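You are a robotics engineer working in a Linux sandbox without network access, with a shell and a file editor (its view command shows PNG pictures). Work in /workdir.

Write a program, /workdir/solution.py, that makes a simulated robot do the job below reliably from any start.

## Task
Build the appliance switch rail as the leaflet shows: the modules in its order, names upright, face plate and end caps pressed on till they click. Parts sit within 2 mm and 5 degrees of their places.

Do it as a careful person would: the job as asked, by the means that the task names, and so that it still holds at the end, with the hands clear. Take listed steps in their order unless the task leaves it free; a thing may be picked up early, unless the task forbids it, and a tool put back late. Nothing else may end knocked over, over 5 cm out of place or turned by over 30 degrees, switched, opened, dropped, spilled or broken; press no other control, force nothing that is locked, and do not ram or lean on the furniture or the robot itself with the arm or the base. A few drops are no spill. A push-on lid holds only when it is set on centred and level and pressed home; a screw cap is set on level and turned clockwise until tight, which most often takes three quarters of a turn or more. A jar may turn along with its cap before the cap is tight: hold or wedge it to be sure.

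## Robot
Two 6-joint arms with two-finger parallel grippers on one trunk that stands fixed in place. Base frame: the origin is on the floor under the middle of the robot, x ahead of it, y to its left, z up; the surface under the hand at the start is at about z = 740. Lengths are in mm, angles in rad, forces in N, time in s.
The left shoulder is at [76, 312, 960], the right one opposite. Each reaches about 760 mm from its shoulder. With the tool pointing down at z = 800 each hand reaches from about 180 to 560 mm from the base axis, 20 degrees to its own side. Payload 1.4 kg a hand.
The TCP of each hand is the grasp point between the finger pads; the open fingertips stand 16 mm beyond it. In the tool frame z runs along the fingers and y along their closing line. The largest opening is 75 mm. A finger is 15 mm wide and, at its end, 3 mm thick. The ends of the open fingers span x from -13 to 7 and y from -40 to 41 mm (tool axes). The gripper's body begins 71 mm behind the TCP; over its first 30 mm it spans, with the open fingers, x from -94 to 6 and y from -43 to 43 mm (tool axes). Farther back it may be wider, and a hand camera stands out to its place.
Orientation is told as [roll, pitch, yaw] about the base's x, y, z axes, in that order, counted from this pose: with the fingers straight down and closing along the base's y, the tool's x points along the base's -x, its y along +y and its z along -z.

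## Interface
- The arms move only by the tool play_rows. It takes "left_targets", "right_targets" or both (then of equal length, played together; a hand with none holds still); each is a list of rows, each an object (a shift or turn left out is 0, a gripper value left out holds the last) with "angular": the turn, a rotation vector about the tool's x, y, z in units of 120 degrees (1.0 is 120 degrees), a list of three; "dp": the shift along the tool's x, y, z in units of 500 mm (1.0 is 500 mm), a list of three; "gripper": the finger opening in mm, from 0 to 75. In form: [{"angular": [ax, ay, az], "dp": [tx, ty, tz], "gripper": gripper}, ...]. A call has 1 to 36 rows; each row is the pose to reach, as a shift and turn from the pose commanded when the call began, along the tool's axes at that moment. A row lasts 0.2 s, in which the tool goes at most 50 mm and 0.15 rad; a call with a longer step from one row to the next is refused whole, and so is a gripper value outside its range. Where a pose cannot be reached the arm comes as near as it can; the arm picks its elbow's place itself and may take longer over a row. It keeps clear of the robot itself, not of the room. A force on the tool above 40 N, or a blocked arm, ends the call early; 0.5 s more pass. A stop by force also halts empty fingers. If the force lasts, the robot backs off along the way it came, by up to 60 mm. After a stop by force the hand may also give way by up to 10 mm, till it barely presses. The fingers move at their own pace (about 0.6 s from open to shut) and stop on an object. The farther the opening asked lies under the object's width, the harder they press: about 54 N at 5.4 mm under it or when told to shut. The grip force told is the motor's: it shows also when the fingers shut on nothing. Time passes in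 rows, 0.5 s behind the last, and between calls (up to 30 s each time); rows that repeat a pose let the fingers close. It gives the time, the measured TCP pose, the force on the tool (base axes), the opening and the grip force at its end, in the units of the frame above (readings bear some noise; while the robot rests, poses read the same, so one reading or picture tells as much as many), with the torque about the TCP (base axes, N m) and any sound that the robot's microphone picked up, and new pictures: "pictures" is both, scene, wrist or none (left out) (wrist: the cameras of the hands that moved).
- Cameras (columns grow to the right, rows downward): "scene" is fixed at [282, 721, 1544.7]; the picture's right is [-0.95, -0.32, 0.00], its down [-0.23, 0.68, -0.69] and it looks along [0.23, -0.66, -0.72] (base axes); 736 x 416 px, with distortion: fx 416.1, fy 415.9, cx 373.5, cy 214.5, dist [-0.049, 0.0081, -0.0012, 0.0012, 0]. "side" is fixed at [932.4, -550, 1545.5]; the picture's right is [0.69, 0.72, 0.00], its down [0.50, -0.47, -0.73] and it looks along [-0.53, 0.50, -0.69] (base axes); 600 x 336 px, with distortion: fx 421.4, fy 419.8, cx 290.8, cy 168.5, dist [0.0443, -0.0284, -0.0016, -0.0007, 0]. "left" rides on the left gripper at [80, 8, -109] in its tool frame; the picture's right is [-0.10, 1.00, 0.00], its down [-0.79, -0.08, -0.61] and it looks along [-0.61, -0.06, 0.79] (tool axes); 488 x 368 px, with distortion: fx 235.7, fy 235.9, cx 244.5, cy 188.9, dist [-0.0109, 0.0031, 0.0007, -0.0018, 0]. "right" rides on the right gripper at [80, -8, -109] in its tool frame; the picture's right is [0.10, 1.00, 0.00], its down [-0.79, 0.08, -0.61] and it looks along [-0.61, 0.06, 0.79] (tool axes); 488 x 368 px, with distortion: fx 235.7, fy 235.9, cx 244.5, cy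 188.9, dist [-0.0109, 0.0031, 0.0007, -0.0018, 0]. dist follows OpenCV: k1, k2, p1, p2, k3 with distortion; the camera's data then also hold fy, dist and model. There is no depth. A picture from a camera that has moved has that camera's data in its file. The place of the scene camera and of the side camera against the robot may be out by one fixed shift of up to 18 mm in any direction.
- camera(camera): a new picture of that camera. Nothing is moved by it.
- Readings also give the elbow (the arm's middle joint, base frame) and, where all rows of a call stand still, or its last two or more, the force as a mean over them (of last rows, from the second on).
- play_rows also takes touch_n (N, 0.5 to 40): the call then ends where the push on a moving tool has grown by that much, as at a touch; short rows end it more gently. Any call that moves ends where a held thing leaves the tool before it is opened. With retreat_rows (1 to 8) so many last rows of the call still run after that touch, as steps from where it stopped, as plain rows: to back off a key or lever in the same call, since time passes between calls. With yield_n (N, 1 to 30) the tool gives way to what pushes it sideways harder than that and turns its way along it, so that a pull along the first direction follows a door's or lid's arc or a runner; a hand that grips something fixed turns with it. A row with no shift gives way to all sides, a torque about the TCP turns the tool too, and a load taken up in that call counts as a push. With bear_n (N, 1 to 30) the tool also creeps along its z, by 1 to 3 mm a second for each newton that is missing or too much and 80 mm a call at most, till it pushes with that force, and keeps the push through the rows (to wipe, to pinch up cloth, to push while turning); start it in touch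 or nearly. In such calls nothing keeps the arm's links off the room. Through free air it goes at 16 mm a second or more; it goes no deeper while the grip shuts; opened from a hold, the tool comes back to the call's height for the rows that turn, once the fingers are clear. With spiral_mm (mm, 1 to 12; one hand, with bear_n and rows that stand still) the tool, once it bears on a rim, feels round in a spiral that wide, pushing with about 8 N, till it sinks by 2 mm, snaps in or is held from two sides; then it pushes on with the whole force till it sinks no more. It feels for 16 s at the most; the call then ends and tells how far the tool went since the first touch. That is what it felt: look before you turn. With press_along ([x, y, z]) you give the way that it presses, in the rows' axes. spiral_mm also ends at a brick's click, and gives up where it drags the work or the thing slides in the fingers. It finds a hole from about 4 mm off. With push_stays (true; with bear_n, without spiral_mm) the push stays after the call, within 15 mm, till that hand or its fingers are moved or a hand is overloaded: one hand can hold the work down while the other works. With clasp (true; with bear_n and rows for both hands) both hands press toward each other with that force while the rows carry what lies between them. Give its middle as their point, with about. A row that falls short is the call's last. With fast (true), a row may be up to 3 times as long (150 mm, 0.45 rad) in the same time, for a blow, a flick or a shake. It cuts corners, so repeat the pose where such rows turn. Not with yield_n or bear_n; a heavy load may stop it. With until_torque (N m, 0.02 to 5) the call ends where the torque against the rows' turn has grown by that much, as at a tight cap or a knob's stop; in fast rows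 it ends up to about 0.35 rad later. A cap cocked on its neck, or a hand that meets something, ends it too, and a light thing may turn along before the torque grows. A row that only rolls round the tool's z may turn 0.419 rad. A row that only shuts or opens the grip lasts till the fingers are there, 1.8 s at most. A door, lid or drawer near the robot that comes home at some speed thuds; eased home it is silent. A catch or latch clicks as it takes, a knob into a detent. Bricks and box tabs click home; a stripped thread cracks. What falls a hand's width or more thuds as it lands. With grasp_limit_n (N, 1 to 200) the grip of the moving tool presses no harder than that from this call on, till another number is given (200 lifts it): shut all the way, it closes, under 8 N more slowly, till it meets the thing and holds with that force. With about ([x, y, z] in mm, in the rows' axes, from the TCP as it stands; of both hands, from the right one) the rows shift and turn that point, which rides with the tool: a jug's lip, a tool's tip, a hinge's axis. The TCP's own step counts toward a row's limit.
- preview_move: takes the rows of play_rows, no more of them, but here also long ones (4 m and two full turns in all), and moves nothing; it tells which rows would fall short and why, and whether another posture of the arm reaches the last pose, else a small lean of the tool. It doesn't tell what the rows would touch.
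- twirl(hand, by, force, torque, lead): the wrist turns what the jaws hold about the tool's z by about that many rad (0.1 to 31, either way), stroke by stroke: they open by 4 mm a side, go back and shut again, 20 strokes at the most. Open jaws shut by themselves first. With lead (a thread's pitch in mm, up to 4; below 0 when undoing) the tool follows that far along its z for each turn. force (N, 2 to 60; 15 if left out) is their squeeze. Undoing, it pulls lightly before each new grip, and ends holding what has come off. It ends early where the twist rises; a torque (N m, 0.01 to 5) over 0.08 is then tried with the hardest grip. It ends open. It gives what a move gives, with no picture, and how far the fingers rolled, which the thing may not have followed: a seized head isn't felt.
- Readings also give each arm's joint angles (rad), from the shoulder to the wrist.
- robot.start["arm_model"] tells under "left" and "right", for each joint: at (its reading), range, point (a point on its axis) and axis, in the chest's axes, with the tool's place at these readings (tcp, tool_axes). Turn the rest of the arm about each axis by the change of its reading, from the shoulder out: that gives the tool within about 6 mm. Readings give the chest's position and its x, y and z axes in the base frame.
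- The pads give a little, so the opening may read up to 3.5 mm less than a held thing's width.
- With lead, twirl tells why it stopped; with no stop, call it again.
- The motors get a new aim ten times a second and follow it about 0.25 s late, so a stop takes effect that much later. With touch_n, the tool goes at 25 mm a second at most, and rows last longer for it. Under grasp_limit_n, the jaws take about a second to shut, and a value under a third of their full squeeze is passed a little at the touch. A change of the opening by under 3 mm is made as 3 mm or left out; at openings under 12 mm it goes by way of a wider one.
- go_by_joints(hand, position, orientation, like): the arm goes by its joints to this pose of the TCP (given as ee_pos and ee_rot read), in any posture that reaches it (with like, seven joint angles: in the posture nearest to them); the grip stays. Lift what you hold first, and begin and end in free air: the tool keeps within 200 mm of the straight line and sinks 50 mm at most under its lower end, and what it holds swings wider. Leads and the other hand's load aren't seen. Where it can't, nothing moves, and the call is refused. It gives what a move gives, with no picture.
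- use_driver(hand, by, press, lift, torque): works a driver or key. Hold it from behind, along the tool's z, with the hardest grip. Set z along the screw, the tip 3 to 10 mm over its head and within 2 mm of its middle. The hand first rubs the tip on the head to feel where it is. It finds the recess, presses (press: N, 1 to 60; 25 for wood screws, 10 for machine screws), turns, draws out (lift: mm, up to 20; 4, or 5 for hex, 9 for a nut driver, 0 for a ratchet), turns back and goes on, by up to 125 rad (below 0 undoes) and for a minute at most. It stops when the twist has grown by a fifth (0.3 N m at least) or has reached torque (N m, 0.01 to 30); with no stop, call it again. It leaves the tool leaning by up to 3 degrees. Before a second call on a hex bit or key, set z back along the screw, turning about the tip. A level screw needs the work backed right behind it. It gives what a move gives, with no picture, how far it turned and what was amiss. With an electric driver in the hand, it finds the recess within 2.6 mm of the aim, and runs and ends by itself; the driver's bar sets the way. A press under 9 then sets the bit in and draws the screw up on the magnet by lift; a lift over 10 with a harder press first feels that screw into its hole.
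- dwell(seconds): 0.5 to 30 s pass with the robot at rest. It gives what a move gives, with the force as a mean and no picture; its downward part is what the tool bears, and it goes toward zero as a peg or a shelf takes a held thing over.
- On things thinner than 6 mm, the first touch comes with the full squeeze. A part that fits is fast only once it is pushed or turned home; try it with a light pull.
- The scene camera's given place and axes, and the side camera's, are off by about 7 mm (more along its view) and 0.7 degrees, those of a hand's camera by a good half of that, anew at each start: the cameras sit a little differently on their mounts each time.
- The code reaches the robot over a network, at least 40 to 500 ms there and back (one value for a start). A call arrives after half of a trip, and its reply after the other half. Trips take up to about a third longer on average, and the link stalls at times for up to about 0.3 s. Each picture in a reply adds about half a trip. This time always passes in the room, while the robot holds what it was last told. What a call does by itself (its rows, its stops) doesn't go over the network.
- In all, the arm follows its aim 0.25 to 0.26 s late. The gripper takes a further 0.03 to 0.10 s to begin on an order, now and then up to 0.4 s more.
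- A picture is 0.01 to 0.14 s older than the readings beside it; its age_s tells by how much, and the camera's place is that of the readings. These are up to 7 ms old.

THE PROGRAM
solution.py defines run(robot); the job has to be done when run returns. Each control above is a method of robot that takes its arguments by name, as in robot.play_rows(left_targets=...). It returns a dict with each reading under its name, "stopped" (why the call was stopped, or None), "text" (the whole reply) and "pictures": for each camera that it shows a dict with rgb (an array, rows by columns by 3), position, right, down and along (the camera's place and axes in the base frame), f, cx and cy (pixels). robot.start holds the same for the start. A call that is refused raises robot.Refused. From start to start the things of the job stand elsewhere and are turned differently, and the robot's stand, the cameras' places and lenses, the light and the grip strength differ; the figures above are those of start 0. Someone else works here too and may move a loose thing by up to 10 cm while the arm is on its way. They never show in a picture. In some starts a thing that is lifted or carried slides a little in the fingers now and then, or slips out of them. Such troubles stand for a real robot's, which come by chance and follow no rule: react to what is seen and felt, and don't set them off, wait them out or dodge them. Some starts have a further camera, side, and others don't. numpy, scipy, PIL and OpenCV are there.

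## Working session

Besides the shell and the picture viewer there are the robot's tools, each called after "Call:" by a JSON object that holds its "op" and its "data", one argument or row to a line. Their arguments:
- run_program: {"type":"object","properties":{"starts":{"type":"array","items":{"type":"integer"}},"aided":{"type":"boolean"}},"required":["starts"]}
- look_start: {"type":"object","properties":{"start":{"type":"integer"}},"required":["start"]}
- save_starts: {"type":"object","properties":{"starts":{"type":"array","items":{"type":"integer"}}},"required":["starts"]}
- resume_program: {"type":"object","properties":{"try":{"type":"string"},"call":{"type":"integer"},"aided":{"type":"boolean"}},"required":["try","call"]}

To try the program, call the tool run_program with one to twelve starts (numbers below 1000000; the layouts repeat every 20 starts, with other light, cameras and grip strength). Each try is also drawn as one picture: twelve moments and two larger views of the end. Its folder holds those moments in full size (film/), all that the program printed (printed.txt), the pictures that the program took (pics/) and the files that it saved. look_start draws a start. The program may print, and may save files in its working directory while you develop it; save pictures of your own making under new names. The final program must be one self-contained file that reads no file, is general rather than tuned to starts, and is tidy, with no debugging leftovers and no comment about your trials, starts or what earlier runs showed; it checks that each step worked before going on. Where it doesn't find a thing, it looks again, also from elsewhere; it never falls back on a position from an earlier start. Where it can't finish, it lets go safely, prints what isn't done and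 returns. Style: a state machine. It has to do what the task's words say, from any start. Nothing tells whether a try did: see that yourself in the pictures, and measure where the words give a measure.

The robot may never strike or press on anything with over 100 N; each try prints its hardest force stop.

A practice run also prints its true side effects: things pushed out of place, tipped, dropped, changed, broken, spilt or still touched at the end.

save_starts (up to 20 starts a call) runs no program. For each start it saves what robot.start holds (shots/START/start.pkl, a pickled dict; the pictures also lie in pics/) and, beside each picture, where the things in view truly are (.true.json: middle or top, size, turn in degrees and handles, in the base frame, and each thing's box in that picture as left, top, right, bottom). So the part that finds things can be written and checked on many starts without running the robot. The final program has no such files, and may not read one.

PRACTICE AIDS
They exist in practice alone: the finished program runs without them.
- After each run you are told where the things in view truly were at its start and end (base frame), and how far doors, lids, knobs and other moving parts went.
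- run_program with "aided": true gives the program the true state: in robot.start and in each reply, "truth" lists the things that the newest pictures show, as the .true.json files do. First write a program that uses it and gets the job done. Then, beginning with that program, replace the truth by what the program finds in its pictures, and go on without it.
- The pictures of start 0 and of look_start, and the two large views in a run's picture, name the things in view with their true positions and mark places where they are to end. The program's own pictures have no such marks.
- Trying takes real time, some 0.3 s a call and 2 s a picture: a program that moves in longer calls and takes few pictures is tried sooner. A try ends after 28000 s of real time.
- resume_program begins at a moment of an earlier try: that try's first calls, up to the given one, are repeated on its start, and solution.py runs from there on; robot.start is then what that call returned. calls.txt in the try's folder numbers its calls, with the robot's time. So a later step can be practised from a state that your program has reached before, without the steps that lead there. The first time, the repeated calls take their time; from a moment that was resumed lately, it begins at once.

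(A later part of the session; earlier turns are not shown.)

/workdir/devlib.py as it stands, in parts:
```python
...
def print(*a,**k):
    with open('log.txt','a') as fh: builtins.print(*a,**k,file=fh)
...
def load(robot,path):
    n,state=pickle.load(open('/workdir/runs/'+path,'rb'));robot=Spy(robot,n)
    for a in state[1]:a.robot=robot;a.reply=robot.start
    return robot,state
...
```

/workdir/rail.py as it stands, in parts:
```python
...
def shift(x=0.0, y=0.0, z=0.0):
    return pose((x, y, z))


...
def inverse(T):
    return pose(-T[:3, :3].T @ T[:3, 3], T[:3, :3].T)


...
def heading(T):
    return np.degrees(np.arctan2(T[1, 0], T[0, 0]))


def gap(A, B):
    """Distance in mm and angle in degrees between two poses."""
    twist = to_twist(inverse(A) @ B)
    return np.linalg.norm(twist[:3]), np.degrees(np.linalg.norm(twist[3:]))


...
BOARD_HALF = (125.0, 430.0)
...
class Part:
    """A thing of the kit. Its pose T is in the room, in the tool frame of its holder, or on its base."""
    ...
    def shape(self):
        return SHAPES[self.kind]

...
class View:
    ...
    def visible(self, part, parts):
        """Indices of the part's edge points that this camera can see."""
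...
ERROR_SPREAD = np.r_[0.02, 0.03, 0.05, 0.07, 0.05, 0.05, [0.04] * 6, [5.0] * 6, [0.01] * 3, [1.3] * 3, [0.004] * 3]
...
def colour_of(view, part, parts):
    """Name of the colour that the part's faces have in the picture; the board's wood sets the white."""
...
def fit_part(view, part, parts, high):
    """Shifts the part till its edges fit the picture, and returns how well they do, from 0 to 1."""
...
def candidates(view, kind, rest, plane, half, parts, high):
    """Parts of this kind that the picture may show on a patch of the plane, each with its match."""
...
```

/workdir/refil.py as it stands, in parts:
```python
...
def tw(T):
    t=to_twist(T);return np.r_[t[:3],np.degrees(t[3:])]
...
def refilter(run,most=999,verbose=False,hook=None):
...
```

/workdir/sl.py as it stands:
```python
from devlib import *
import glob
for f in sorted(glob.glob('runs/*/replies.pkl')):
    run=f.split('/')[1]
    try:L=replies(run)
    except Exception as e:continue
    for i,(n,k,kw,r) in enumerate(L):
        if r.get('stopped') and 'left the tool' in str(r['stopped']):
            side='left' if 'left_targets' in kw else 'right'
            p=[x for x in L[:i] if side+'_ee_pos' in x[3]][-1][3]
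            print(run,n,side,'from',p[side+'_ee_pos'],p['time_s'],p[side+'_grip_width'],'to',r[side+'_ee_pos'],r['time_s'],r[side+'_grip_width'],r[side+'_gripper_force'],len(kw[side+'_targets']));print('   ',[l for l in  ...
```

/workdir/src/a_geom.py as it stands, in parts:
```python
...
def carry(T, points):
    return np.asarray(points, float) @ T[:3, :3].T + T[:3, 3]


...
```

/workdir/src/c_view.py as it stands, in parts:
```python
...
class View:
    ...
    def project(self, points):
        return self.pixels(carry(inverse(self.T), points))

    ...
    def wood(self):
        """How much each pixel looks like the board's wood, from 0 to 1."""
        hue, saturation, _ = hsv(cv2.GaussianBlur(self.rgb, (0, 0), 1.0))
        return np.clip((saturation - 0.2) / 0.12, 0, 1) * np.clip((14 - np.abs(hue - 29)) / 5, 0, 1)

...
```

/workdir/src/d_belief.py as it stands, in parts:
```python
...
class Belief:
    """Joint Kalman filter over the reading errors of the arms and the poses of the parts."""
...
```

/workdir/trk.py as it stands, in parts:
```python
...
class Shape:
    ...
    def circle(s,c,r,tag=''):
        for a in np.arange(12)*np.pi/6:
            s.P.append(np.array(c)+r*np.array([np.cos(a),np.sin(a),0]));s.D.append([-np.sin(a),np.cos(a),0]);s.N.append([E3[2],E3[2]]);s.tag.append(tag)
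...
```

```bash
cd /workdir; grep -v "^RES" runs/025_start416/log.txt | cut -c1-420 | head -30; echo; grep -v "^RES" runs/025_start421/log.txt | cut -c1-700 | head -12; python sl.py | tail -4
```

```text
## survey call 0 t=0.0 
look 4 right corr [ 0.  40.   3.6  1.1  0.4 -1.2] board:314/0.90 cpu 0.7
look 6 right corr [-0.5  3.8 -3.   0.   0.4  0.2] board:215/0.91 cpu 0.2
look 8 right corr [-2.1 -0.6 -0.1  0.2  0.1 -0.2] board:299/0.96 cpu 0.2
look 12 left corr [ 8.6 10.  -6.3 -1.5 -0.   0.1] board:296/0.98 cpu 0.6
look 14 left corr [ 0.8  1.3  0.9 -0.1 -0.  -0. ] board:235/0.95 cpu 0.1
look 16 left corr [ 1.5 -0.6 -0.5 -0.   0.1  0.3] board:314/0.98 cpu 0.2
   missing [('cap', 'dark')] gland 1 [('trough', [484.0, 45.0, 752.0, -0.0], 0.99), ('grid', [572.0, 45.0, 760.0, -0.0], 0.92), ('face plate', [656.0, 45.0, 761.0, 0.0], 0.95), ('blue module', [569.0, 416.0, 752.0, 1.0], 0.96), ('green module', [494.0, -161.0, 752.0, 1.0], 0.94), ('fuse', [493.0, 380.0, 752.0, 1.0], 0.0), ('yellow module', [494.0, 316.0, 752.0, -0.0], 0.88), ('fuse', [494.0, 250.0, 752.0, -1.0], 0.84
## choose call 16 t=None 
## search call 16 t=None 
look 18 left corr [-0.4  0.5  0.4  0.1  0.1 -0.3] board:76/1.00 trough:41/0.98 grid:256/1.00 plate:522/0.89 blue:140/0.94 fuse:138/0.97 yellow:156/0.96 fuse:161/0.93 fuse:91/0.48 cpu 0.9
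look 21 right corr [-0.2  1.4 -0.5 -0.3  0.   0. ] board:76/1.00 trough:27/0.67 grid:222/0.85 plate:483/0.88 green:161/0.81 red:155/0.81 fuse:136/0.93 cap:86/0.95 cpu 0.4
look 24 left corr [-0.1 -0.6 -0.7 -0.  -0.1  0.1] board:240/0.98 trough:542/0.92 grid:848/0.93 plate:596/0.93 blue:152/0.90 fuse:162/0.86 yellow:158/0.94 fuse:140/0.92 fuse:74/0.42 cpu 0.4
look 27 right corr [ 0.2 -0.9 -0.  -0.1 -0.1 -0.1] board:232/1.00 trough:511/0.73 grid:862/0.81 plate:599/0.87 green:138/0.87 red:156/0.78 fuse:161/0.88 cap:52/0.85 cpu 0.2
look 30 left corr [ 0.6 -0.1  0.1  0.   0.1  0.2] board:91/1.00 trough:688/0.92 grid:860/0.95 plate:756/0.93 green:111/0.91 fuse:62/0.97 cpu 0.2
look 33 right corr [ 0.6  1.   1.8  0.1 -0.1 -0. ] board:85/1.00 trough:628/0.82 grid:860/0.86 plate:755/0.86 green:40/0.97 fuse:77/0.62 cpu 0.4
look 36 left corr [-0.1  0.2  0.5  0.  -0.1 -0.1] board:306/0.97 trough:669/0.99 grid:571/0.88 plate:499/0.94 blue:150/0.88 green:163/0.93 fuse:162/0.90 yellow:160/0.91 fuse:118/0.82 red:54/0.87 fuse:89/0.51 cpu 0.4
look 39 right corr [-0.3 -1.1 -1.   0.  -0.   0.1] board:294/0.90 trough:667/0.62 grid:568/0.78 plate:521/0.93 green:107/0.79 yellow:34/0.74 fuse:163/0.67 red:159/0.70 fuse:162/0.80 cap:64/0.95 cpu 0.2
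look 42 left corr [ 0.1  0.1  0.4 -0.1 -0.1 -0.2] board:211/0.97 trough:413/0.98 grid:787/0.87 plate:543/0.88 blue:142/0.99 fuse:140/0.94 yellow:159/0.93 fuse:101/0.84 fuse:111/0.55 cpu 0.4
look 45 right corr [ 0.4  0.5 -0.  -0.1  0.1  0.1] board:211/0.87 trough:394/0.56 grid:762/0.70 plate:511/0.83 green:99/0.84 red:159/0.77 fuse:139/0.75 cap:96/0.88 cpu 0.7
look 48 left corr [-0.1  0.2 -0.7 -0.1  0.1  0. ] board:261/1.00 trough:506/0.90 grid:888/0.89 plate:710/0.88 blue:158/0.96 fuse:158/0.89 yellow:140/0.90 fuse:156/0.88 fuse:158/0.52 cpu 0.5
look 51 right corr [ 0.3 -0.2 -0.6  0.   0.  -0.1] board:255/0.95 trough:479/0.76 grid:888/0.76 plate:713/0.87 green:156/0.76 red:140/0.82 fuse:158/0.77 cap:120/0.73 cpu 0.2
look 54 left corr [-0.2 -0.3 -0.2  0.  -0.  -0.1] board:191/1.00 trough:250/0.94 grid:575/0.93 plate:781/0.90 blue:149/0.96 fuse:138/0.92 yellow:152/0.95 fuse:158/0.94 fuse:155/0.37 cpu 0.5
look 57 right corr [-0.3  0.4  0.2  0.1  0.   0. ] board:160/0.99 trough:227/0.92 grid:535/0.78 plate:746/0.88 green:158/0.78 red:152/0.79 fuse:127/0.86 cap:120/0.91 cpu 0.2
look 60 left corr [ 0.5 -0.   0.2  0.1 -0.   0.3] board:276/0.98 trough:714/0.99 grid:860/0.92 plate:646/0.94 green:162/0.92 yellow:119/0.89 fuse:162/0.92 red:111/0.89 cpu 0.2
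look 63 right corr [ 0.2  0.1  1.5  0.1 -0.1 -0.1] board:263/0.97 trough:714/0.80 grid:853/0.86 plate:662/0.91 blue:42/0.83 green:162/0.90 yellow:79/0.65 fuse:163/0.78 red:108/0.84 cpu 0.5
## give_up call 63 t=None 

## survey call 0 t=0.0 
look 4 right corr [-4.7 11.1 -6.5  0.4 -2.9  1.1] board:318/0.97 cpu 0.6
look 6 right corr [ 1.7 -2.5  1.8  0.  -0.2  0. ] board:237/0.96 cpu 0.2
look 8 right corr [-0.5  0.1  1.2  0.4  0.2 -0.3] board:310/0.99 cpu 0.2
look 12 left corr [-5.4 -0.1 16.8  0.3  5.6 -2.3] board:280/0.95 cpu 1.6
look 14 left corr [-2.3 -2.1 -3.1  0.   0.3 -0.1] board:222/0.95 cpu 0.2
look 16 left corr [-4.9  5.3  0.7 -0.9  0.4  0.7] board:304/0.98 cpu 0.2
   missing [] gland 1 [('trough', [484.0, 45.0, 752.0, -0.0], 0.99), ('grid', [571.0, 45.0, 760.0, 0.0], 0.92), ('face plate', [656.0, 45.0, 761.0, -0.0], 0.96), ('blue module', [569.0, 416.0, 752.0, -1.0], 0.96), ('green module', [494.0, -162.0, 752.0, -0.0], 0.94), ('fuse', [493.0, -290.0, 752.0, 0.0], 0.0), ('red module', [493.0, -226.0, 752.0, 1.0], 0.92), ('yellow module', [493.0, 315.0, 752.0, 0.0], 0.9), ('fuse', [493.0, 381.0, 752.0, 0.0], 0.0), ('fuse', [494.0, 250.0, 752.0, -0.0], 0.87), ('fuse', [568.0, -325.0, 752.0, -3.0], 1.0), ('end cap', [493.0, -355.0, 754.0, -0.0], 0.0), ('end cap', [493.0, 446.0, 753.0, -0.0], 0.0)] cpu 10.7
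## choose call 16 t=None 
## read_leaflet call 16 t=None 
## choose call 18 t=None grid
   plan face plate left merit 1.64 cost 0.000 at [655.8  44.8 760.5   0.    0.1  -0.1] [390. 215. 740.   0.   0.   0.] cpu 0.2
025_start415 24 left from [647.7, 139.5, 789.0] 44.2 42.7 to [377.5, 319.5, 796.6] 47.9 0.0 44.7 19
    ['time_s: 47.9', "left joints allow a turn about the tool's z of: [2.094, -2.094]", 'stopped in row 16 (left hand): the held thing left the tool; the commanded pose is now the measured one']
025_start417 32 left from [645.4, 146.1, 782.7] 50.5 42.5 to [647.6, 148.7, 851.1] 52.1 0.0 42.8 19
    ['time_s: 52.1', "left joints allow a turn about the tool's z of: [2.269, -1.745]", 'stopped in row 4 (left hand): the held thing left the tool; the commanded pose is now the measured one']
```

```bash
cd /workdir; grep "missing" runs/025_start416/log.txt | cut -c1-900; ls runs/025_start421/pics | head -24 | tr '\n' ' '; python -c "
import cv2,glob,numpy as np
f=sorted(glob.glob('runs/025_start421/pics/*_left.png'))[4];im=cv2.imread(f);im=cv2.rotate(im,cv2.ROTATE_180);a=cv2.resize(im,None,fx=2,fy=2,interpolation=cv2.INTER_CUBIC)
b=cv2.imread('runs/025_start416/o018.jpg')
cv2.imwrite('v/a.png',np.hstack([a,b]))"
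```

```text
   missing [('cap', 'dark')] gland 1 [('trough', [484.0, 45.0, 752.0, -0.0], 0.99), ('grid', [572.0, 45.0, 760.0, -0.0], 0.92), ('face plate', [656.0, 45.0, 761.0, 0.0], 0.95), ('blue module', [569.0, 416.0, 752.0, 1.0], 0.96), ('green module', [494.0, -161.0, 752.0, 1.0], 0.94), ('fuse', [493.0, 380.0, 752.0, 1.0], 0.0), ('yellow module', [494.0, 316.0, 752.0, -0.0], 0.88), ('fuse', [494.0, 250.0, 752.0, -1.0], 0.84), ('red module', [493.0, -226.0, 752.0, 1.0], 0.93), ('fuse', [493.0, -290.0, 753.0, 1.0], 0.0), ('fuse', [468.0, 437.0, 752.0, 10.0], 0.0), ('end cap', [494.0, -356.0, 752.0, 0.0], 0.0)] cpu 8.7
000_left.json 000_left.png 000_right.json 000_right.png 000_scene.json 000_scene.png 000_side.json 000_side.png 005_right.json 005_right.png 007_right.json 007_right.png 010_right.json 010_right.png 015_left.json 015_left.png 017_left.json 017_left.png 020_left.json 020_left.png 023_left.json 023_left.png 025_left.json 025_left.png 
```

View /workdir/v/a.png

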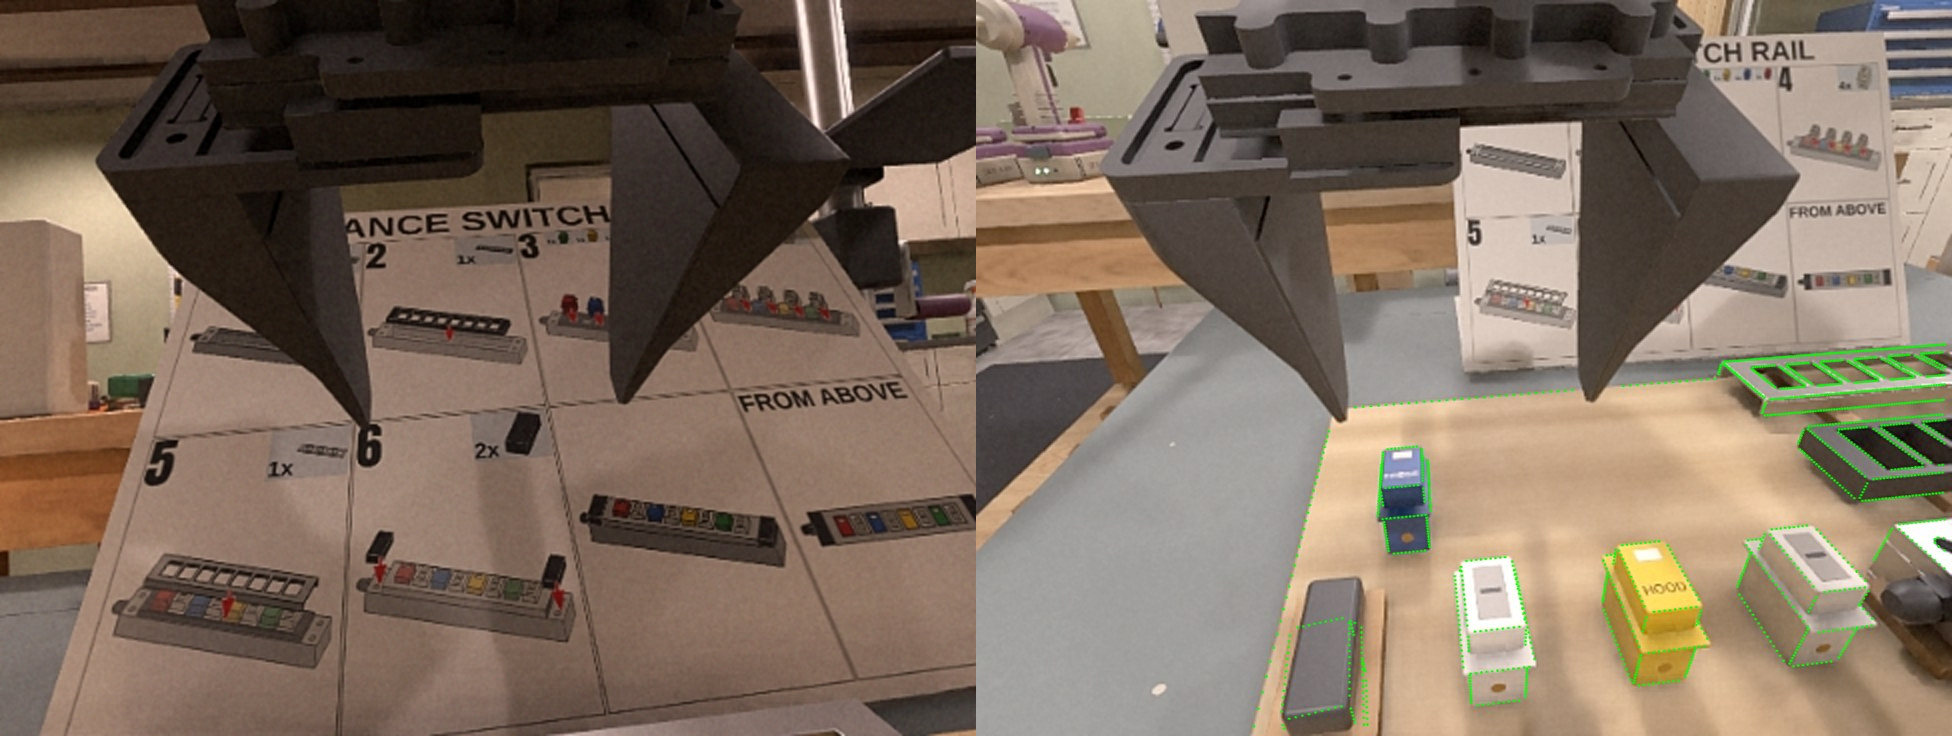

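```bash
cd /workdir; cat rep.py; echo ------; cat refil.py; ls runs | tr '\n' ' '
```

```text
"""replays a run with the code that made it; collects looks and moves"""
import sys,importlib.util
RUN,code=sys.argv[1:3]
spec=importlib.util.spec_from_file_location('rail',code);m=importlib.util.module_from_spec(spec);sys.modules['rail']=m;spec.loader.exec_module(m)
from devlib import *
import devlib
looks=[];moves=[]
rb=Replay(RUN)
def look(self,*a,**k):
    before=self.tool.copy();view=devlib._look(self,*a,**k)
    parts=[(id(p),p.kind,p.colour,p.world.copy(),p.T.copy() if p.holder else None,job.fitted[p].y if p in job.fitted else None,p.seen,p.match) for p in self.belief.parts if p.holder in(None,self)]
    import copy;view0,view=view,copy.copy(view);view.maps=view.image=None
    looks.append(dict(n=rb.n,side=self.side,view=view,parts=parts,touching=k.get('touching'),step=job.steps[0].y if job.steps else None,before=before,tool=self.tool.copy(),q=self.q,load=self.load,mount=self.mount))
    return view0
Arm.look=look
_f=Arm.follow
def follow(self,poses,forces=None,grip=None,**o):
    q0,sag,lag,o0,ad=self.q.copy(),self.sag.copy(),self.lag.copy(),self.ordered.copy(),self.adrift
    _f(self,poses,forces,grip,**o)
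    moves.append(dict(n=rb.n,side=self.side,q0=q0,o0=o0,q=self.q.copy(),ordered=self.ordered.copy(),sag=sag,lag=lag,free=forces is None,adrift=ad,goal=poses[-1],tool=self.tool.copy(),want=self.joints_for(poses[-1],self.links)[0],held=self.held and self.held.kind,rows=len(poses)))
Arm.follow=follow
job=Job(rb)
try:job.run()
except AssertionError as e:print('diverged',e)
pickle.dump((looks,moves),open(f'tmp/rep_{RUN}.pkl','wb'));print(RUN,len(looks),rb.n,len(rb.log))
------
"""re-runs the filter of rail.py on recorded events. usage: refil.py run [max looks] [-v]"""
import sys,pickle,os,time,numpy as np,cv2
import importlib.util
code=os.environ.get('CODE','rail.py')
spec=importlib.util.spec_from_file_location('rail',code);rail=importlib.util.module_from_spec(spec);sys.modules['rail']=rail;spec.loader.exec_module(rail)
from rail import *
np.set_printoptions(precision=1,suppress=True,linewidth=200)
def tw(T):
    t=to_twist(T);return np.r_[t[:3],np.degrees(t[3:])]
def events(run):
    out=[];fh=open(f'runs/{run}/events.pkl','rb')
    while True:
        try:out.append(pickle.load(fh))
        except EOFError:return out
def refilter(run,most=999,verbose=False,hook=None):
    class R:start=pickle.load(open(f'runs/{run}/start.pkl','rb'))
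    job=Job(R);B=job.belief;arms={a.side:a for a in job.arms};P={};out=[]
    rail.home_in=rail.back_off=lambda *a,**k:None
    Arm.grip=lambda *a,**k:None;look=Arm.look
    def setarm(st):
        a=arms[st[0]];a.q,a.slack,a.load,a.opening=st[1:];a.locate();job.arm=a;return a
    E=events(run);fresh=False
    if int(run[:3])<=23:
        L=[k for k,e in enumerate(E) if e[0]=='look'];k=L[5]+1
        while E[k][0]=='enter' and E[k][1]=='discover':k+=1
        E.insert(k,E[L[4]])
    for k,e in enumerate(E):
        if e[0]=='enter':
            _,who,uid,kind,colour,T,cov,st,grasp,fy=e
            if who=='anchor':job.board=P[uid]=Part('board',T);B.anchor(job.board,job.arms,14,1.2)
            elif who in('discover','pick'):
                if uid in P:P[uid].T=T
                else:P[uid]=Part(kind,T,colour)
                B.enter(P[uid],cov);fresh=who=='discover'
            elif who=='forget':
                p=P[uid]
                if p.holder:p.T,p.holder.held,p.holder=p.world,None,None
                B.forget(p)
            elif who=='take':
                a=setarm(st);g=type('G',(),dict(T=grasp[0],tip=grasp[1],width=a.opening+1,opening=0));take(a,P[uid],g)
            elif who=='let_go':
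                a=setarm(st);p=P[uid];Arm.look=lambda *a,**k:None
                if fy is None:let_go(a,0,T)
                else:
                    job.steps=[Step(kind,colour,fy)];job.plan=Plan(0,p,type('G',(),dict(opening=0)));job.release();B.attach(p,job.trough,job.steps[0].place)
                Arm.look=look
        elif e[0]=='loosen':
            _,who,uid,cov=e
            if who=='bring':B.loosen(P[uid],in_grip(P[uid],0.1,0.8,0.2,1.2))
            if who=='recover':B.loosen(P[uid],in_grip(P[uid],0.3,2.0,0.5,4.0))
        else:
            if fresh and int(run[:3])>23:B.observe(a,v)
            fresh=False
            _,n,st,pic,touching,step=e;a=setarm(st)
            def snap():
                v=View(dict(pic,rgb=cv2.imdecode(pic['rgb'],1),right=X,down=Y,along=Z,position=0*X))
                v.hide_gripper(finger_outlines(a.side,a.opening),a.mount);v.T=a.camera;return v
            a.snap=snap;before=a.tool.copy();t=time.process_time();v=a.look(touching=touching);t=time.process_time()-t
            parts=[p for p in B.parts if p.holder in(None,a)];st_=[p for p in parts if not p.holder and p.seen]
            score=np.average([p.match for p in st_],weights=[np.sqrt(p.seen) for p in st_]) if st_ else 1
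            off=tw(inverse(job.seat(Step(step[0],None,step[1])))@a.held.world) if touching else None
            tr=[p for p in B.parts if p.kind=='trough']
            out.append(dict(n=n,side=a.side,score=score,off=off,kind=a.held and a.held.kind,cpu=t,trough=tw(inverse(job.board.T)@tr[0].T)+(84,0,0,0,0,0) if tr else None,corr=tw(inverse(before)@a.tool),grip=a.held and a.held.T.copy(),hm=a.held and a.held.match))
            if verbose:print(n,a.side[0],out[-1]['corr'],f'{score:.2f}',' '.join(f'{p.name[:3] if p.kind!="plate" else "pl"}:{p.seen}/{p.match:.2f}' for p in parts if p.seen>40),'' if off is None else off[:3],f'{t:.1f}s')
            if hook:hook(n,job,v,parts)
            if len(out)>=most:break
    return out
if __name__=='__main__':
    run=sys.argv[1];most=int(sys.argv[2]) if len(sys.argv)>2 else 999
    out=refilter(run,most,'-v' in sys.argv)
    if most<=6:print(run,' '.join(f"{o['score']:.2f}" for o in out),f"{sum(o['cpu'] for o in out):.0f}s");sys.exit()
    sc=np.array([o['score'] for o in out]);tr=np.array([o['trough'] for o in out if o['trough'] is not None])
    offs=np.array([o['off'][:3] for o in out if o['off'] is not None and o['off'][2]<(6 if o['kind']!='module' else 15)])
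    print(run[:3],run[-3:],f'score mean {sc.mean():.3f} p5 {np.percentile(sc,5):.2f} min {sc.min():.2f}','trough max',np.abs(tr).max(0)[:3],'off rms',np.sqrt((offs**2).mean(0)),'max',np.abs(offs).max(0),f"cpu {sum(o['cpu'] for o in out):.0f}")
    pickle.dump(out,open(f'tmp/rf_{run}.pkl','wb'))
002_start1 003_start1 004_start1 005_start2 005_start6 006_start1 006_start4 007_start1 008_start1 008_start8 009_start1 010_start1 010_start13 010_start8 011_start1 012_start1 013_start1 014_start1 015_start1 016_start20 016_start23 016_start25 016_start27 016_start29 016_start30 016_start32 016_start33 016_start34 016_start36 016_start38 016_start39 018_start40 018_start43 018_start47 018_start52 018_start53 018_start54 019_start100 019_start101 019_start102 019_start103 019_start104 019_start113 020_start205 020_start206 021_start101 022_start101 023_start307 023_start308 023_start309 023_start310 023_start311 023_start312 023_start314 023_start315 023_start316 023_start317 023_start318 023_start319 024_start400 024_start401 024_start402 024_start403 024_start404 024_start405 024_start406 024_start407 024_start408 024_start409 024_start410 024_start411 025_start412 025_start413 025_start414 025_start415 025_start416 025_start417 025_start418 025_start419 025_start420 025_start421 025_start422 025_start423 
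```

```bash
cd /workdir; cat > mksv.py <<'E'
"""stores the survey views of runs, with filtered camera poses"""
import sys,glob,copy,json
from refil import *
for run in sys.argv[1:]:
    V=[];st={}
    def hook(n,job,v,parts):
        w=copy.copy(v);w.maps=None;V.append(w);st['board']=job.board.T
    refilter(run,6,False,hook)
    pickle.dump((st['board'],V),open(f'tmp/sv_{run}.pkl','wb'))
E
ls runs | grep -E "^(019|023|024|025)" > tmp/rl.txt; (head -21 tmp/rl.txt | xargs python mksv.py & tail -n +22 tmp/rl.txt | xargs python mksv.py; wait); ls tmp/sv_* | wc -l
cat > sv1.py <<'E'
import sys,glob,pickle
from rail import *
TRUE={'red':(493,-225),'fuse1':(493,250),'blue':(568,415),'fuse2':(493,380),'yellow':(493,315),'fuse3':(568,-325),'green':(493,-160),'fuse4':(493,-290),'capL':(493,445),'capR':(493,-355)}
for f in sys.argv[1:]:
    BT,V=pickle.load(open(f,'rb'));out=[]
    longs=[Part(k,BT@shift(x-568,0,z)) for k,x,z in(('trough',484,0),('grid',571,8),('plate',656,8))]
    for kind,h in(('module',0),('cap',2)):
        for vi,v in enumerate(V):
            for p in candidates(v,kind,np.eye(4),BT@shift(z=h),np.add(BOARD_HALF,10),longs,1.5 if h else .3):
                loc=(inverse(BT)@p.T);xy=loc[:2,3]+(568,45)
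                t=[n for n,c in TRUE.items() if np.linalg.norm(xy-c)<5 and (kind=='cap')==n.startswith('cap') and abs(heading(loc))<12]
                others=[]
                for vj,w in enumerate(V):
                    q=Part(kind,p.T.copy());n=len(w.visible(q,longs+[q]))
                    if n>=.25*len(q.shape.points):
                        m=fit_part(w,q,longs+[q],.3);others.append((vj,n,m,colour_of(w,q,longs+[q]),gap(p.T,q.T)[0]))
                out.append(dict(kind=kind,vi=vi,xy=xy,true=t[0] if t else None,match=p.match,colour=p.colour,others=others,T=p.T))
    pickle.dump(out,open(f.replace('sv_','svc_'),'wb'))
E
ls tmp/sv_* > tmp/rl2.txt; time (head -21 tmp/rl2.txt | xargs python sv1.py & tail -n +22 tmp/rl2.txt | xargs python sv1.py; wait)
```

```text
42
real	1m14.464s
user	2m26.366s
sys	0m1.000s
```

```bash
cd /workdir; cat > sv2.py <<'E'
import glob,pickle,numpy as np,collections
np.set_printoptions(precision=2,suppress=True,linewidth=200)
WANT={'fuse':'pale','cap':'dark'}
best=collections.defaultdict(list);false=[]
for f in sorted(glob.glob('tmp/svc_*')):
    C=pickle.load(open(f,'rb'));b={}
    for c in C:
        c['multi']=np.mean([o[2] for o in c['others']]) if c['others'] else c['match']
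        if c['true']:
            want=WANT.get(c['true'][:-1],c['true'])
            if c['colour']==want:b.setdefault(c['true'],[]).append(c)
        elif c['colour'] in(('dark',) if c['kind']=='cap' else('pale','red','green','blue','yellow')):
            near=[n for n,t in {'red':(493,-225),'fuse1':(493,250),'blue':(568,415),'fuse2':(493,380),'yellow':(493,315),'fuse3':(568,-325),'green':(493,-160),'fuse4':(493,-290),'capL':(493,445),'capR':(493,-355)}.items() if np.linalg.norm(c['xy']-t)<35]
            false.append((c['match'],c['multi'],f[8:-4],c['kind'],c['colour'],c['xy'].round(),near,len(c['others'])))
    for n in 'red blue green yellow fuse1 fuse2 fuse3 fuse4 capL capR'.split():
        best[n].append((max([c['match'] for c in b.get(n,[])],default=0),max([c['multi'] for c in b.get(n,[])],default=0),len({c['vi'] for c in b.get(n,[])})))
for n,v in best.items():
    v=np.array(v);print(n,np.sort(v[:,0])[:6],np.sort(v[:,1])[:6],np.bincount(v[:,2].astype(int)))
for kind in('module','cap'):
    F=[x for x in false if x[3]==kind and not any((kind=='cap')==n.startswith('cap') for n in x[6])]
    print(kind,len(F))
    for x in sorted(F,key=lambda x:-x[0])[:10]:print('  %.2f %.2f'%x[:2],*x[2:])
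    print()
    for x in sorted(F,key=lambda x:-x[1])[:6]:print('  %.2f %.2f'%x[:2],*x[2:])
E
python sv2.py
```

```text
red [0.68 0.71 0.73 0.74 0.75 0.76] [0.66 0.69 0.73 0.75 0.75 0.75] [ 0  0 17 24  1]
blue [0.   0.72 0.78 0.81 0.82 0.82] [0.   0.77 0.77 0.8  0.81 0.81] [ 1  4 37]
green [0.76 0.77 0.79 0.79 0.8  0.81] [0.69 0.72 0.72 0.74 0.74 0.74] [ 0  0  0  1 41]
yellow [0.   0.56 0.6  0.6  0.62 0.62] [0.   0.57 0.58 0.6  0.6  0.61] [ 1  4 26 11]
fuse1 [0.59 0.61 0.61 0.62 0.64 0.65] [0.51 0.53 0.56 0.56 0.58 0.6 ] [ 0  0  2 11 29]
fuse2 [0.67 0.71 0.71 0.73 0.73 0.73] [0.64 0.65 0.66 0.67 0.67 0.67] [ 0  0 42]
fuse3 [0.48 0.48 0.49 0.49 0.51 0.53] [0.46 0.47 0.48 0.48 0.49 0.5 ] [ 0  5 37]
fuse4 [0.61 0.65 0.69 0.7  0.7  0.71] [0.59 0.6  0.62 0.64 0.66 0.67] [ 0  0 42]
capL [0.85 0.88 0.9  0.93 0.93 0.93] [0.81 0.9  0.91 0.92 0.92 0.92] [ 0  0 42]
capR [0.86 0.87 0.87 0.88 0.89 0.91] [0.82 0.85 0.87 0.87 0.89 0.89] [ 0  0 42]
module 49
  0.54 0.48 023_start307 module pale [487. 440.] ['capL'] 2
  0.54 0.47 023_start311 module pale [ 477. -350.] ['capR'] 2
  0.53 0.46 024_start400 module pale [486. 440.] ['capL'] 2
  0.53 0.47 023_start311 module pale [ 487. -350.] ['capR'] 2
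  0.51 0.43 025_start421 module pale [ 486. -350.] ['capR'] 2
  0.50 0.49 025_start415 module pale [ 486. -350.] ['capR'] 2
  0.49 0.37 025_start420 module pale [486. 436.] ['capL'] 2
  0.49 0.42 025_start415 module pale [ 477. -350.] ['capR'] 2
  0.49 0.42 024_start404 module pale [486. 436.] ['capL'] 2
  0.48 0.48 025_start423 module pale [ 486. -350.] ['capR'] 2

  0.50 0.49 025_start415 module pale [ 486. -350.] ['capR'] 2
  0.48 0.48 025_start423 module pale [ 486. -350.] ['capR'] 2
  0.54 0.48 023_start307 module pale [487. 440.] ['capL'] 2
  0.53 0.47 023_start311 module pale [ 487. -350.] ['capR'] 2
  0.54 0.47 023_start311 module pale [ 477. -350.] ['capR'] 2
  0.47 0.46 025_start416 module pale [486. 436.] ['capL'] 2
cap 488
  0.77 0.72 025_start415 cap dark [ 501. -292.] ['fuse4'] 2
  0.77 0.68 025_start423 cap dark [ 499. -293.] ['fuse4'] 2
  0.75 0.67 025_start421 cap dark [ 499. -293.] ['fuse4'] 2
  0.73 0.71 025_start415 cap dark [ 501. -292.] ['fuse4'] 2
  0.73 0.41 025_start416 cap dark [502. 245.] ['fuse1'] 4
  0.72 0.65 023_start307 cap dark [ 500. -293.] ['fuse4'] 2
  0.72 0.41 024_start404 cap dark [500. 248.] ['fuse1'] 4
  0.72 0.65 024_start403 cap dark [ 501. -293.] ['fuse4'] 2
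  0.72 0.67 024_start405 cap dark [ 500. -292.] ['fuse4'] 2
  0.72 0.70 019_start101 cap dark [ 501. -293.] ['fuse4'] 2

  0.77 0.72 025_start415 cap dark [ 501. -292.] ['fuse4'] 2
  0.70 0.71 025_start415 cap dark [ 493. -292.] ['fuse4'] 2
  0.73 0.71 025_start415 cap dark [ 501. -292.] ['fuse4'] 2
  0.72 0.70 019_start101 cap dark [ 501. -293.] ['fuse4'] 2
  0.71 0.69 024_start400 cap dark [ 500. -292.] ['fuse4'] 2
  0.66 0.69 025_start421 cap dark [502. 381.] ['fuse2'] 2
```

```bash
cd /workdir; cat > sv3.py <<'E'
import glob,pickle,numpy as np,collections
WANT={'fuse':'pale','cap':'dark'}
conf=collections.Counter()
for f in sorted(glob.glob('tmp/svc_*')):
    C=pickle.load(open(f,'rb'))
    for c in C:
        if c['true']:
            want=WANT.get(c['true'][:-1],c['true']);conf[want,c['colour']]+=1
            if c['colour']!=want:print(f[8:-4],c['true'],c['vi'],c['colour'],round(c['match'],2))
    for n in('blue','yellow'):
        if not any(c['true']==n and c['colour']==n for c in C):print('NONE',f,n,[(c['vi'],c['xy'].round(),c['colour'],round(c['match'],2)) for c in C if c['kind']=='module' and c['xy'][1]>280])
print(conf)
E
python sv3.py
```

```text
019_start100 yellow 3 wood 0.63
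019_start101 yellow 3 wood 0.64
023_start311 yellow 3 wood 0.84
023_start311 fuse1 5 wood 0.79
023_start315 fuse1 4 wood 0.58
023_start315 fuse1 5 wood 0.7
023_start317 fuse1 5 wood 0.66
024_start407 yellow 3 wood 0.57
024_start408 yellow 3 wood 0.66
024_start408 fuse1 4 wood 0.69
024_start409 fuse1 4 wood 0.79
024_start410 yellow 3 wood 0.56
024_start411 fuse1 4 wood 0.72
025_start412 yellow 3 wood 0.58
025_start412 fuse1 4 wood 0.67
025_start413 fuse1 4 wood 0.71
025_start415 fuse1 4 wood 0.64
025_start416 yellow 3 wood 0.73
025_start417 fuse3 0 wood 0.75
025_start418 fuse1 4 wood 0.74
025_start419 yellow 3 wood 0.51
NONE tmp/svc_025_start421.pkl blue [(3, array([495., 380.]), 'pale', np.float32(0.73)), (3, array([579., 415.]), 'blue', np.float32(0.61)), (3, array([478., 311.]), 'wood', np.float32(0.56)), (3, array([453., 432.]), 'wood', np.float32(0.47)), (3, array([493., 437.]), 'pale', np.float32(0.46)), (3, array([496., 310.]), 'yellow', np.float32(0.76)), (3, array([554., 410.]), 'blue', np.float32(0.42)), (4, array([496., 379.]), 'pale', np.float32(0.68)), (4, array([497., 306.]), 'yellow', np.float32(0.66)), (4, array([565., 414.]), 'blue', np.float32(0.53)), (4, array([533., 406.]), 'pale', np.float32(0.41)), (4, array([480., 309.]), 'yellow', np.float32(0.49)), (4, array([493., 439.]), 'pale', np.float32(0.43)), (4, array([473., 438.]), 'wood', np.float32(0.42)), (4, array([497., 307.]), 'yellow', np.float32(0.68)), (4, array([495., 380.]), 'pale', np.float32(0.48)), (4, array([578., 414.]), 'blue', np.float32(0.59))]
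NONE tmp/svc_025_start421.pkl yellow [(3, array([495., 380.]), 'pale', np.float32(0.73)), (3, array([579., 415.]), 'blue', np.float32(0.61)), (3, array([478., 311.]), 'wood', np.float32(0.56)), (3, array([453., 432.]), 'wood', np.float32(0.47)), (3, array([493., 437.]), 'pale', np.float32(0.46)), (3, array([496., 310.]), 'yellow', np.float32(0.76)), (3, array([554., 410.]), 'blue', np.float32(0.42)), (4, array([496., 379.]), 'pale', np.float32(0.68)), (4, array([497., 306.]), 'yellow', np.float32(0.66)), (4, array([565., 414.]), 'blue', np.float32(0.53)), (4, array([533., 406.]), 'pale', np.float32(0.41)), (4, array([480., 309.]), 'yellow', np.float32(0.49)), (4, array([493., 439.]), 'pale', np.float32(0.43)), (4, array([473., 438.]), 'wood', np.float32(0.42)), (4, array([497., 307.]), 'yellow', np.float32(0.68)), (4, array([495., 380.]), 'pale', np.float32(0.48)), (4, array([578., 414.]), 'blue', np.float32(0.59))]
025_start422 yellow 3 wood 0.46
025_start423 yellow 3 wood 0.71
025_start423 fuse1 4 wood 0.73
Counter({('pale', 'pale'): 433, ('green', 'green'): 205, ('dark', 'dark'): 171, ('red', 'red'): 138, ('yellow', 'yellow'): 127, ('blue', 'blue'): 79, ('pale', 'wood'): 13, ('yellow', 'wood'): 11})
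```

```bash
cd /workdir; cat > sv4.py <<'E'
"""repeatability of the survey lock: several seeds, camera poses in the board frame"""
import sys
from refil import *
for run in sys.argv[2:]:
    res=[];sc=[]
    for seed in range(int(sys.argv[1])):
        rail.RANDOM=np.random.default_rng(seed);V=[]
        out=refilter(run,6,False,lambda n,job,v,parts:V.append(inverse(job.board.T)@v.T));res.append(V);sc.append([o['score'] for o in out])
    sc=np.array(sc);best=sc.argmax(0)
    # displacement of the point that the camera looks at
    def at(T):return T[:3,3]-T[:3,2]*T[2,3]/T[2,2]
    d=np.array([[np.linalg.norm(at(res[s][k])-at(res[best[k]][k])) for k in range(6)] for s in range(len(res))])
    print(run,'max dev',d.max(0),'n>3',(d>3).sum(0),'score min',np.round(sc.min(0)*100),'max',np.round(sc.max(0)*100),flush=True)
E
time (head -21 tmp/rl.txt | xargs python sv4.py 5 > tmp/a.txt & tail -n +22 tmp/rl.txt | xargs python sv4.py 5 > tmp/b.txt; wait); cat tmp/a.txt tmp/b.txt
```

```text
019_start100 max dev [0.  0.  0.1 0.  0.  0. ] n>3 [0 0 0 0 0 0] score min [95. 97. 90. 92. 92. 94.] max [95. 98. 91. 93. 93. 94.]
019_start101 max dev [0.  0.  0.  0.3 0.3 0.1] n>3 [0 0 0 0 0 0] score min [98. 98. 95. 96. 99. 96.] max [98. 98. 95. 96. 99. 96.]
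019_start102 max dev [0. 0. 0. 0. 0. 0.] n>3 [0 0 0 0 0 0] score min [95. 99. 96. 94. 98. 95.] max [95. 99. 96. 94. 98. 96.]
019_start103 max dev [0.1 0.  0.  0.  0.  0. ] n>3 [0 0 0 0 0 0] score min [95. 98. 94. 96. 98. 94.] max [96. 98. 95. 96. 98. 94.]
019_start104 max dev [0. 0. 0. 0. 0. 0.] n>3 [0 0 0 0 0 0] score min [97. 99. 96. 96. 98. 93.] max [97. 99. 96. 96. 99. 94.]
019_start113 max dev [0.1 0.  0.  0.1 0.  0. ] n>3 [0 0 0 0 0 0] score min [95. 95. 92. 94. 94. 94.] max [96. 95. 93. 95. 95. 94.]
023_start307 max dev [0.6 0.6 0.2 0.1 0.  0. ] n>3 [0 0 0 0 0 0] score min [91. 99. 94. 96. 97. 92.] max [98. 99. 95. 97. 97. 92.]
023_start308 max dev [0.2 0.5 0.1 0.1 0.  0. ] n>3 [0 0 0 0 0 0] score min [98. 98. 94. 94. 97. 94.] max [98. 99. 94. 94. 98. 95.]
023_start309 max dev [0.3 0.2 0.1 0.  0.  0. ] n>3 [0 0 0 0 0 0] score min [90. 96. 94. 93. 93. 92.] max [92. 96. 95. 93. 93. 93.]
023_start310 max dev [0. 0. 0. 0. 0. 0.] n>3 [0 0 0 0 0 0] score min [97. 98. 95. 97. 96. 96.] max [97. 99. 95. 97. 97. 96.]
023_start311 max dev [0. 0. 0. 0. 0. 0.] n>3 [0 0 0 0 0 0] score min [98. 99. 97. 97. 97. 95.] max [99. 99. 97. 97. 97. 95.]
023_start312 max dev [0.  0.  0.  0.4 1.  0.1] n>3 [0 0 0 0 0 0] score min [96. 99. 96. 93. 99. 93.] max [ 96. 100.  96.  94.  99.  94.]
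023_start314 max dev [0.1 0.  0.  0.  0.  0. ] n>3 [0 0 0 0 0 0] score min [95. 98. 95. 96. 99. 97.] max [ 96.  98.  95.  97. 100.  97.]
023_start315 max dev [0.  0.  0.  0.1 0.3 0.3] n>3 [0 0 0 0 0 0] score min [98. 99. 95. 96. 99. 96.] max [99. 99. 96. 96. 99. 96.]
023_start316 max dev [0.  0.  0.  0.1 0.  0. ] n>3 [0 0 0 0 0 0] score min [96. 99. 94. 96. 98. 94.] max [97. 99. 95. 97. 98. 95.]
023_start317 max dev [0.1 0.2 0.  0.  0.  0. ] n>3 [0 0 0 0 0 0] score min [93. 98. 96. 95. 98. 93.] max [94. 98. 96. 96. 98. 94.]
023_start318 max dev [0. 0. 0. 0. 0. 0.] n>3 [0 0 0 0 0 0] score min [94. 97. 94. 94. 98. 94.] max [95. 97. 95. 94. 98. 95.]
023_start319 max dev [0.1 0.  0.  0.  0.  0. ] n>3 [0 0 0 0 0 0] score min [98. 99. 95. 97. 98. 95.] max [99. 99. 95. 97. 99. 95.]
024_start400 max dev [0.1 0.  0.  0.  0.  0. ] n>3 [0 0 0 0 0 0] score min [97. 96. 99. 96. 96. 99.] max [98. 96. 99. 96. 96. 99.]
024_start401 max dev [0.1 0.  0.  0.4 0.3 0.5] n>3 [0 0 0 0 0 0] score min [96. 94. 97. 94. 95. 98.] max [96. 95. 98. 95. 96. 99.]
024_start402 max dev [0.  0.  0.1 0.  0.  0. ] n>3 [0 0 0 0 0 0] score min [96. 94. 97. 96. 93. 97.] max [96. 94. 97. 97. 93. 98.]
024_start403 max dev [0.  0.  0.  0.1 0.  0. ] n>3 [0 0 0 0 0 0] score min [98. 95. 98. 95. 93. 97.] max [98. 95. 98. 96. 94. 99.]
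024_start404 max dev [0. 0. 0. 0. 0. 0.] n>3 [0 0 0 0 0 0] score min [97. 95. 99. 96. 97. 99.] max [97. 96. 99. 97. 97. 99.]
024_start405 max dev [0.1 0.  0.  0.1 0.  0. ] n>3 [0 0 0 0 0 0] score min [98. 94. 96. 96. 94. 98.] max [98. 95. 97. 97. 94. 99.]
024_start406 max dev [0. 0. 0. 0. 0. 0.] n>3 [0 0 0 0 0 0] score min [97. 94. 99. 97. 95. 98.] max [97. 94. 99. 97. 95. 99.]
024_start407 max dev [0.  0.  0.  0.  0.  0.1] n>3 [0 0 0 0 0 0] score min [97. 94. 99. 95. 93. 96.] max [97. 95. 99. 95. 94. 96.]
024_start408 max dev [0.1 0.  0.  0.1 0.  0. ] n>3 [0 0 0 0 0 0] score min [97. 94. 97. 96. 95. 98.] max [98. 94. 98. 96. 95. 98.]
024_start409 max dev [0.  0.  0.1 0.1 0.  0. ] n>3 [0 0 0 0 0 0] score min [97. 94. 97. 95. 96. 98.] max [97. 94. 98. 96. 96. 98.]
024_start410 max dev [0.1 0.  0.1 0.  0.  0. ] n>3 [0 0 0 0 0 0] score min [84. 93. 94. 97. 95. 95.] max [85. 93. 95. 97. 95. 96.]
024_start411 max dev [0. 0. 0. 0. 0. 0.] n>3 [0 0 0 0 0 0] score min [96. 94. 98. 98. 96. 99.] max [ 97.  94.  98.  98.  96. 100.]
025_start412 max dev [0.  0.  0.  0.2 0.4 0.7] n>3 [0 0 0 0 0 0] score min [94. 94. 98. 98. 93. 97.] max [95. 94. 98. 98. 94. 98.]
025_start413 max dev [0.  0.1 0.4 0.  0.  0.1] n>3 [0 0 0 0 0 0] score min [95. 94. 98. 95. 94. 95.] max [96. 95. 99. 96. 95. 95.]
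025_start414 max dev [0. 0. 0. 0. 0. 0.] n>3 [0 0 0 0 0 0] score min [97. 95. 98. 96. 95. 98.] max [97. 96. 99. 96. 95. 98.]
025_start415 max dev [0.  0.  0.  0.1 0.2 0.2] n>3 [0 0 0 0 0 0] score min [98. 96. 99. 93. 91. 93.] max [99. 96. 99. 93. 92. 94.]
025_start416 max dev [0.2 0.2 0.4 0.  0.  0. ] n>3 [0 0 0 0 0 0] score min [90. 91. 95. 98. 95. 98.] max [90. 92. 96. 98. 96. 98.]
025_start417 max dev [0. 0. 0. 0. 0. 0.] n>3 [0 0 0 0 0 0] score min [96. 96. 98. 96. 94. 95.] max [96. 96. 99. 96. 94. 96.]
025_start418 max dev [0. 0. 0. 0. 0. 0.] n>3 [0 0 0 0 0 0] score min [96. 95. 97. 94. 94. 99.] max [96. 95. 97. 94. 94. 99.]
025_start419 max dev [0.1 0.2 0.2 0.1 0.  0. ] n>3 [0 0 0 0 0 0] score min [99. 95. 97. 95. 95. 98.] max [100.  95.  98.  96.  96.  98.]
025_start420 max dev [0. 0. 0. 0. 0. 0.] n>3 [0 0 0 0 0 0] score min [96. 95. 99. 94. 94. 96.] max [96. 95. 99. 95. 94. 96.]
025_start421 max dev [ 0.1  0.   0.  38.1 37.3 53.4] n>3 [0 0 0 3 3 3] score min [97. 96. 99. 83. 90. 73.] max [97. 96. 99. 96. 95. 98.]
025_start422 max dev [0.  0.  0.  0.  0.1 0.1] n>3 [0 0 0 0 0 0] score min [95. 94. 98. 94. 94. 90.] max [96. 95. 99. 94. 94. 91.]
025_start423 max dev [0.  0.  0.  0.  0.  0.1] n>3 [0 0 0 0 0 0] score min [95. 97. 98. 95. 94. 98.] max [96. 97. 99. 95. 94. 99.]
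real	4m7.249s
user	7m32.039s
sys	0m27.403s
```

```bash
cd /workdir; cat > sv5.py <<'E'
import sys
from refil import *
run=sys.argv[1]
def overlay(view,parts,sc=2):
    im=cv2.resize(cv2.cvtColor((255*(view.rgb/255.)**.7).astype(np.uint8),cv2.COLOR_RGB2BGR),None,fx=sc,fy=sc,interpolation=cv2.INTER_CUBIC)
    for b in parts:
        i=view.visible(b,parts)
        for u in view.project(carry(b.world,b.shape.points[i])):cv2.circle(im,tuple(np.round(((u+.5)*sc-.5)*16).astype(int)),14,(0,255,0),-1,cv2.LINE_AA,4)
    return cv2.rotate(im,cv2.ROTATE_180)
_u=Belief.update
def upd(s,arm,view,parts):
    t0=arm.tool.copy();_u(s,arm,view,parts)
    if arm.side=='left':print('    upd',tw(inverse(t0)@arm.tool),round(float(parts[0].match),2),'z',(arm.error/ERROR_SPREAD)[:6],round(float(np.linalg.norm(arm.error/ERROR_SPREAD)),1))
Belief.update=upd
ims=[]
for seed in range(4):
    rail.RANDOM=np.random.default_rng(seed);V=[];print(seed)
    out=refilter(run,4,False,lambda n,job,v,parts:V.append((overlay(v,parts),v.wood())))
    ims.append(V[3][0])
ims[3]=cv2.rotate(cv2.resize((V[3][1]*255).astype(np.uint8),None,fx=2,fy=2),cv2.ROTATE_180)[...,None].repeat(3,2)
cv2.imwrite('v/a.jpg',np.vstack([np.hstack(ims[:2]),np.hstack(ims[2:])]))
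E
python sv5.py 025_start421
```

```text
0
    upd [ 3.4  0.5 -5.8  2.8  3.6 -2.1] 0.83 z [ 0.5  0.2 -0.3  1.  -1.   0.5] 4.4
    upd [-5.4 -0.1 16.8  0.3  5.6 -2.3] 0.95 z [ 0.9  1.3 -0.1  0.7 -0.1  0.8] 5.7
    upd [ 3.2  0.6 -6.   2.8  3.6 -2.1] 0.83 z [ 0.4  0.2 -0.4  1.  -1.   0.5] 4.4
1
    upd [ 3.4  0.5 -5.8  2.8  3.6 -2.1] 0.83 z [ 0.5  0.2 -0.3  1.  -1.   0.5] 4.4
    upd [ 3.1  1.  -6.   2.9  3.7 -2.1] 0.83 z [ 0.5  0.2 -0.3  0.9 -0.9  0.5] 4.7
    upd [ 3.2  0.6 -6.   2.8  3.6 -2.1] 0.83 z [ 0.4  0.2 -0.4  1.  -1.   0.5] 4.4
2
    upd [ 3.4  0.6 -5.8  2.8  3.6 -2.1] 0.83 z [ 0.5  0.2 -0.3  1.  -1.   0.5] 4.4
    upd [ 3.1  1.  -6.   2.9  3.7 -2.1] 0.84 z [ 0.5  0.2 -0.3  0.9 -0.9  0.5] 4.7
    upd [ 3.2  0.6 -6.   2.8  3.6 -2.1] 0.83 z [ 0.4  0.2 -0.4  1.  -1.   0.5] 4.4
3
    upd [-5.   0.3 17.5  0.3  5.5 -2.3] 0.96 z [ 0.9  1.4 -0.1  0.7 -0.2  0.8] 5.4
```

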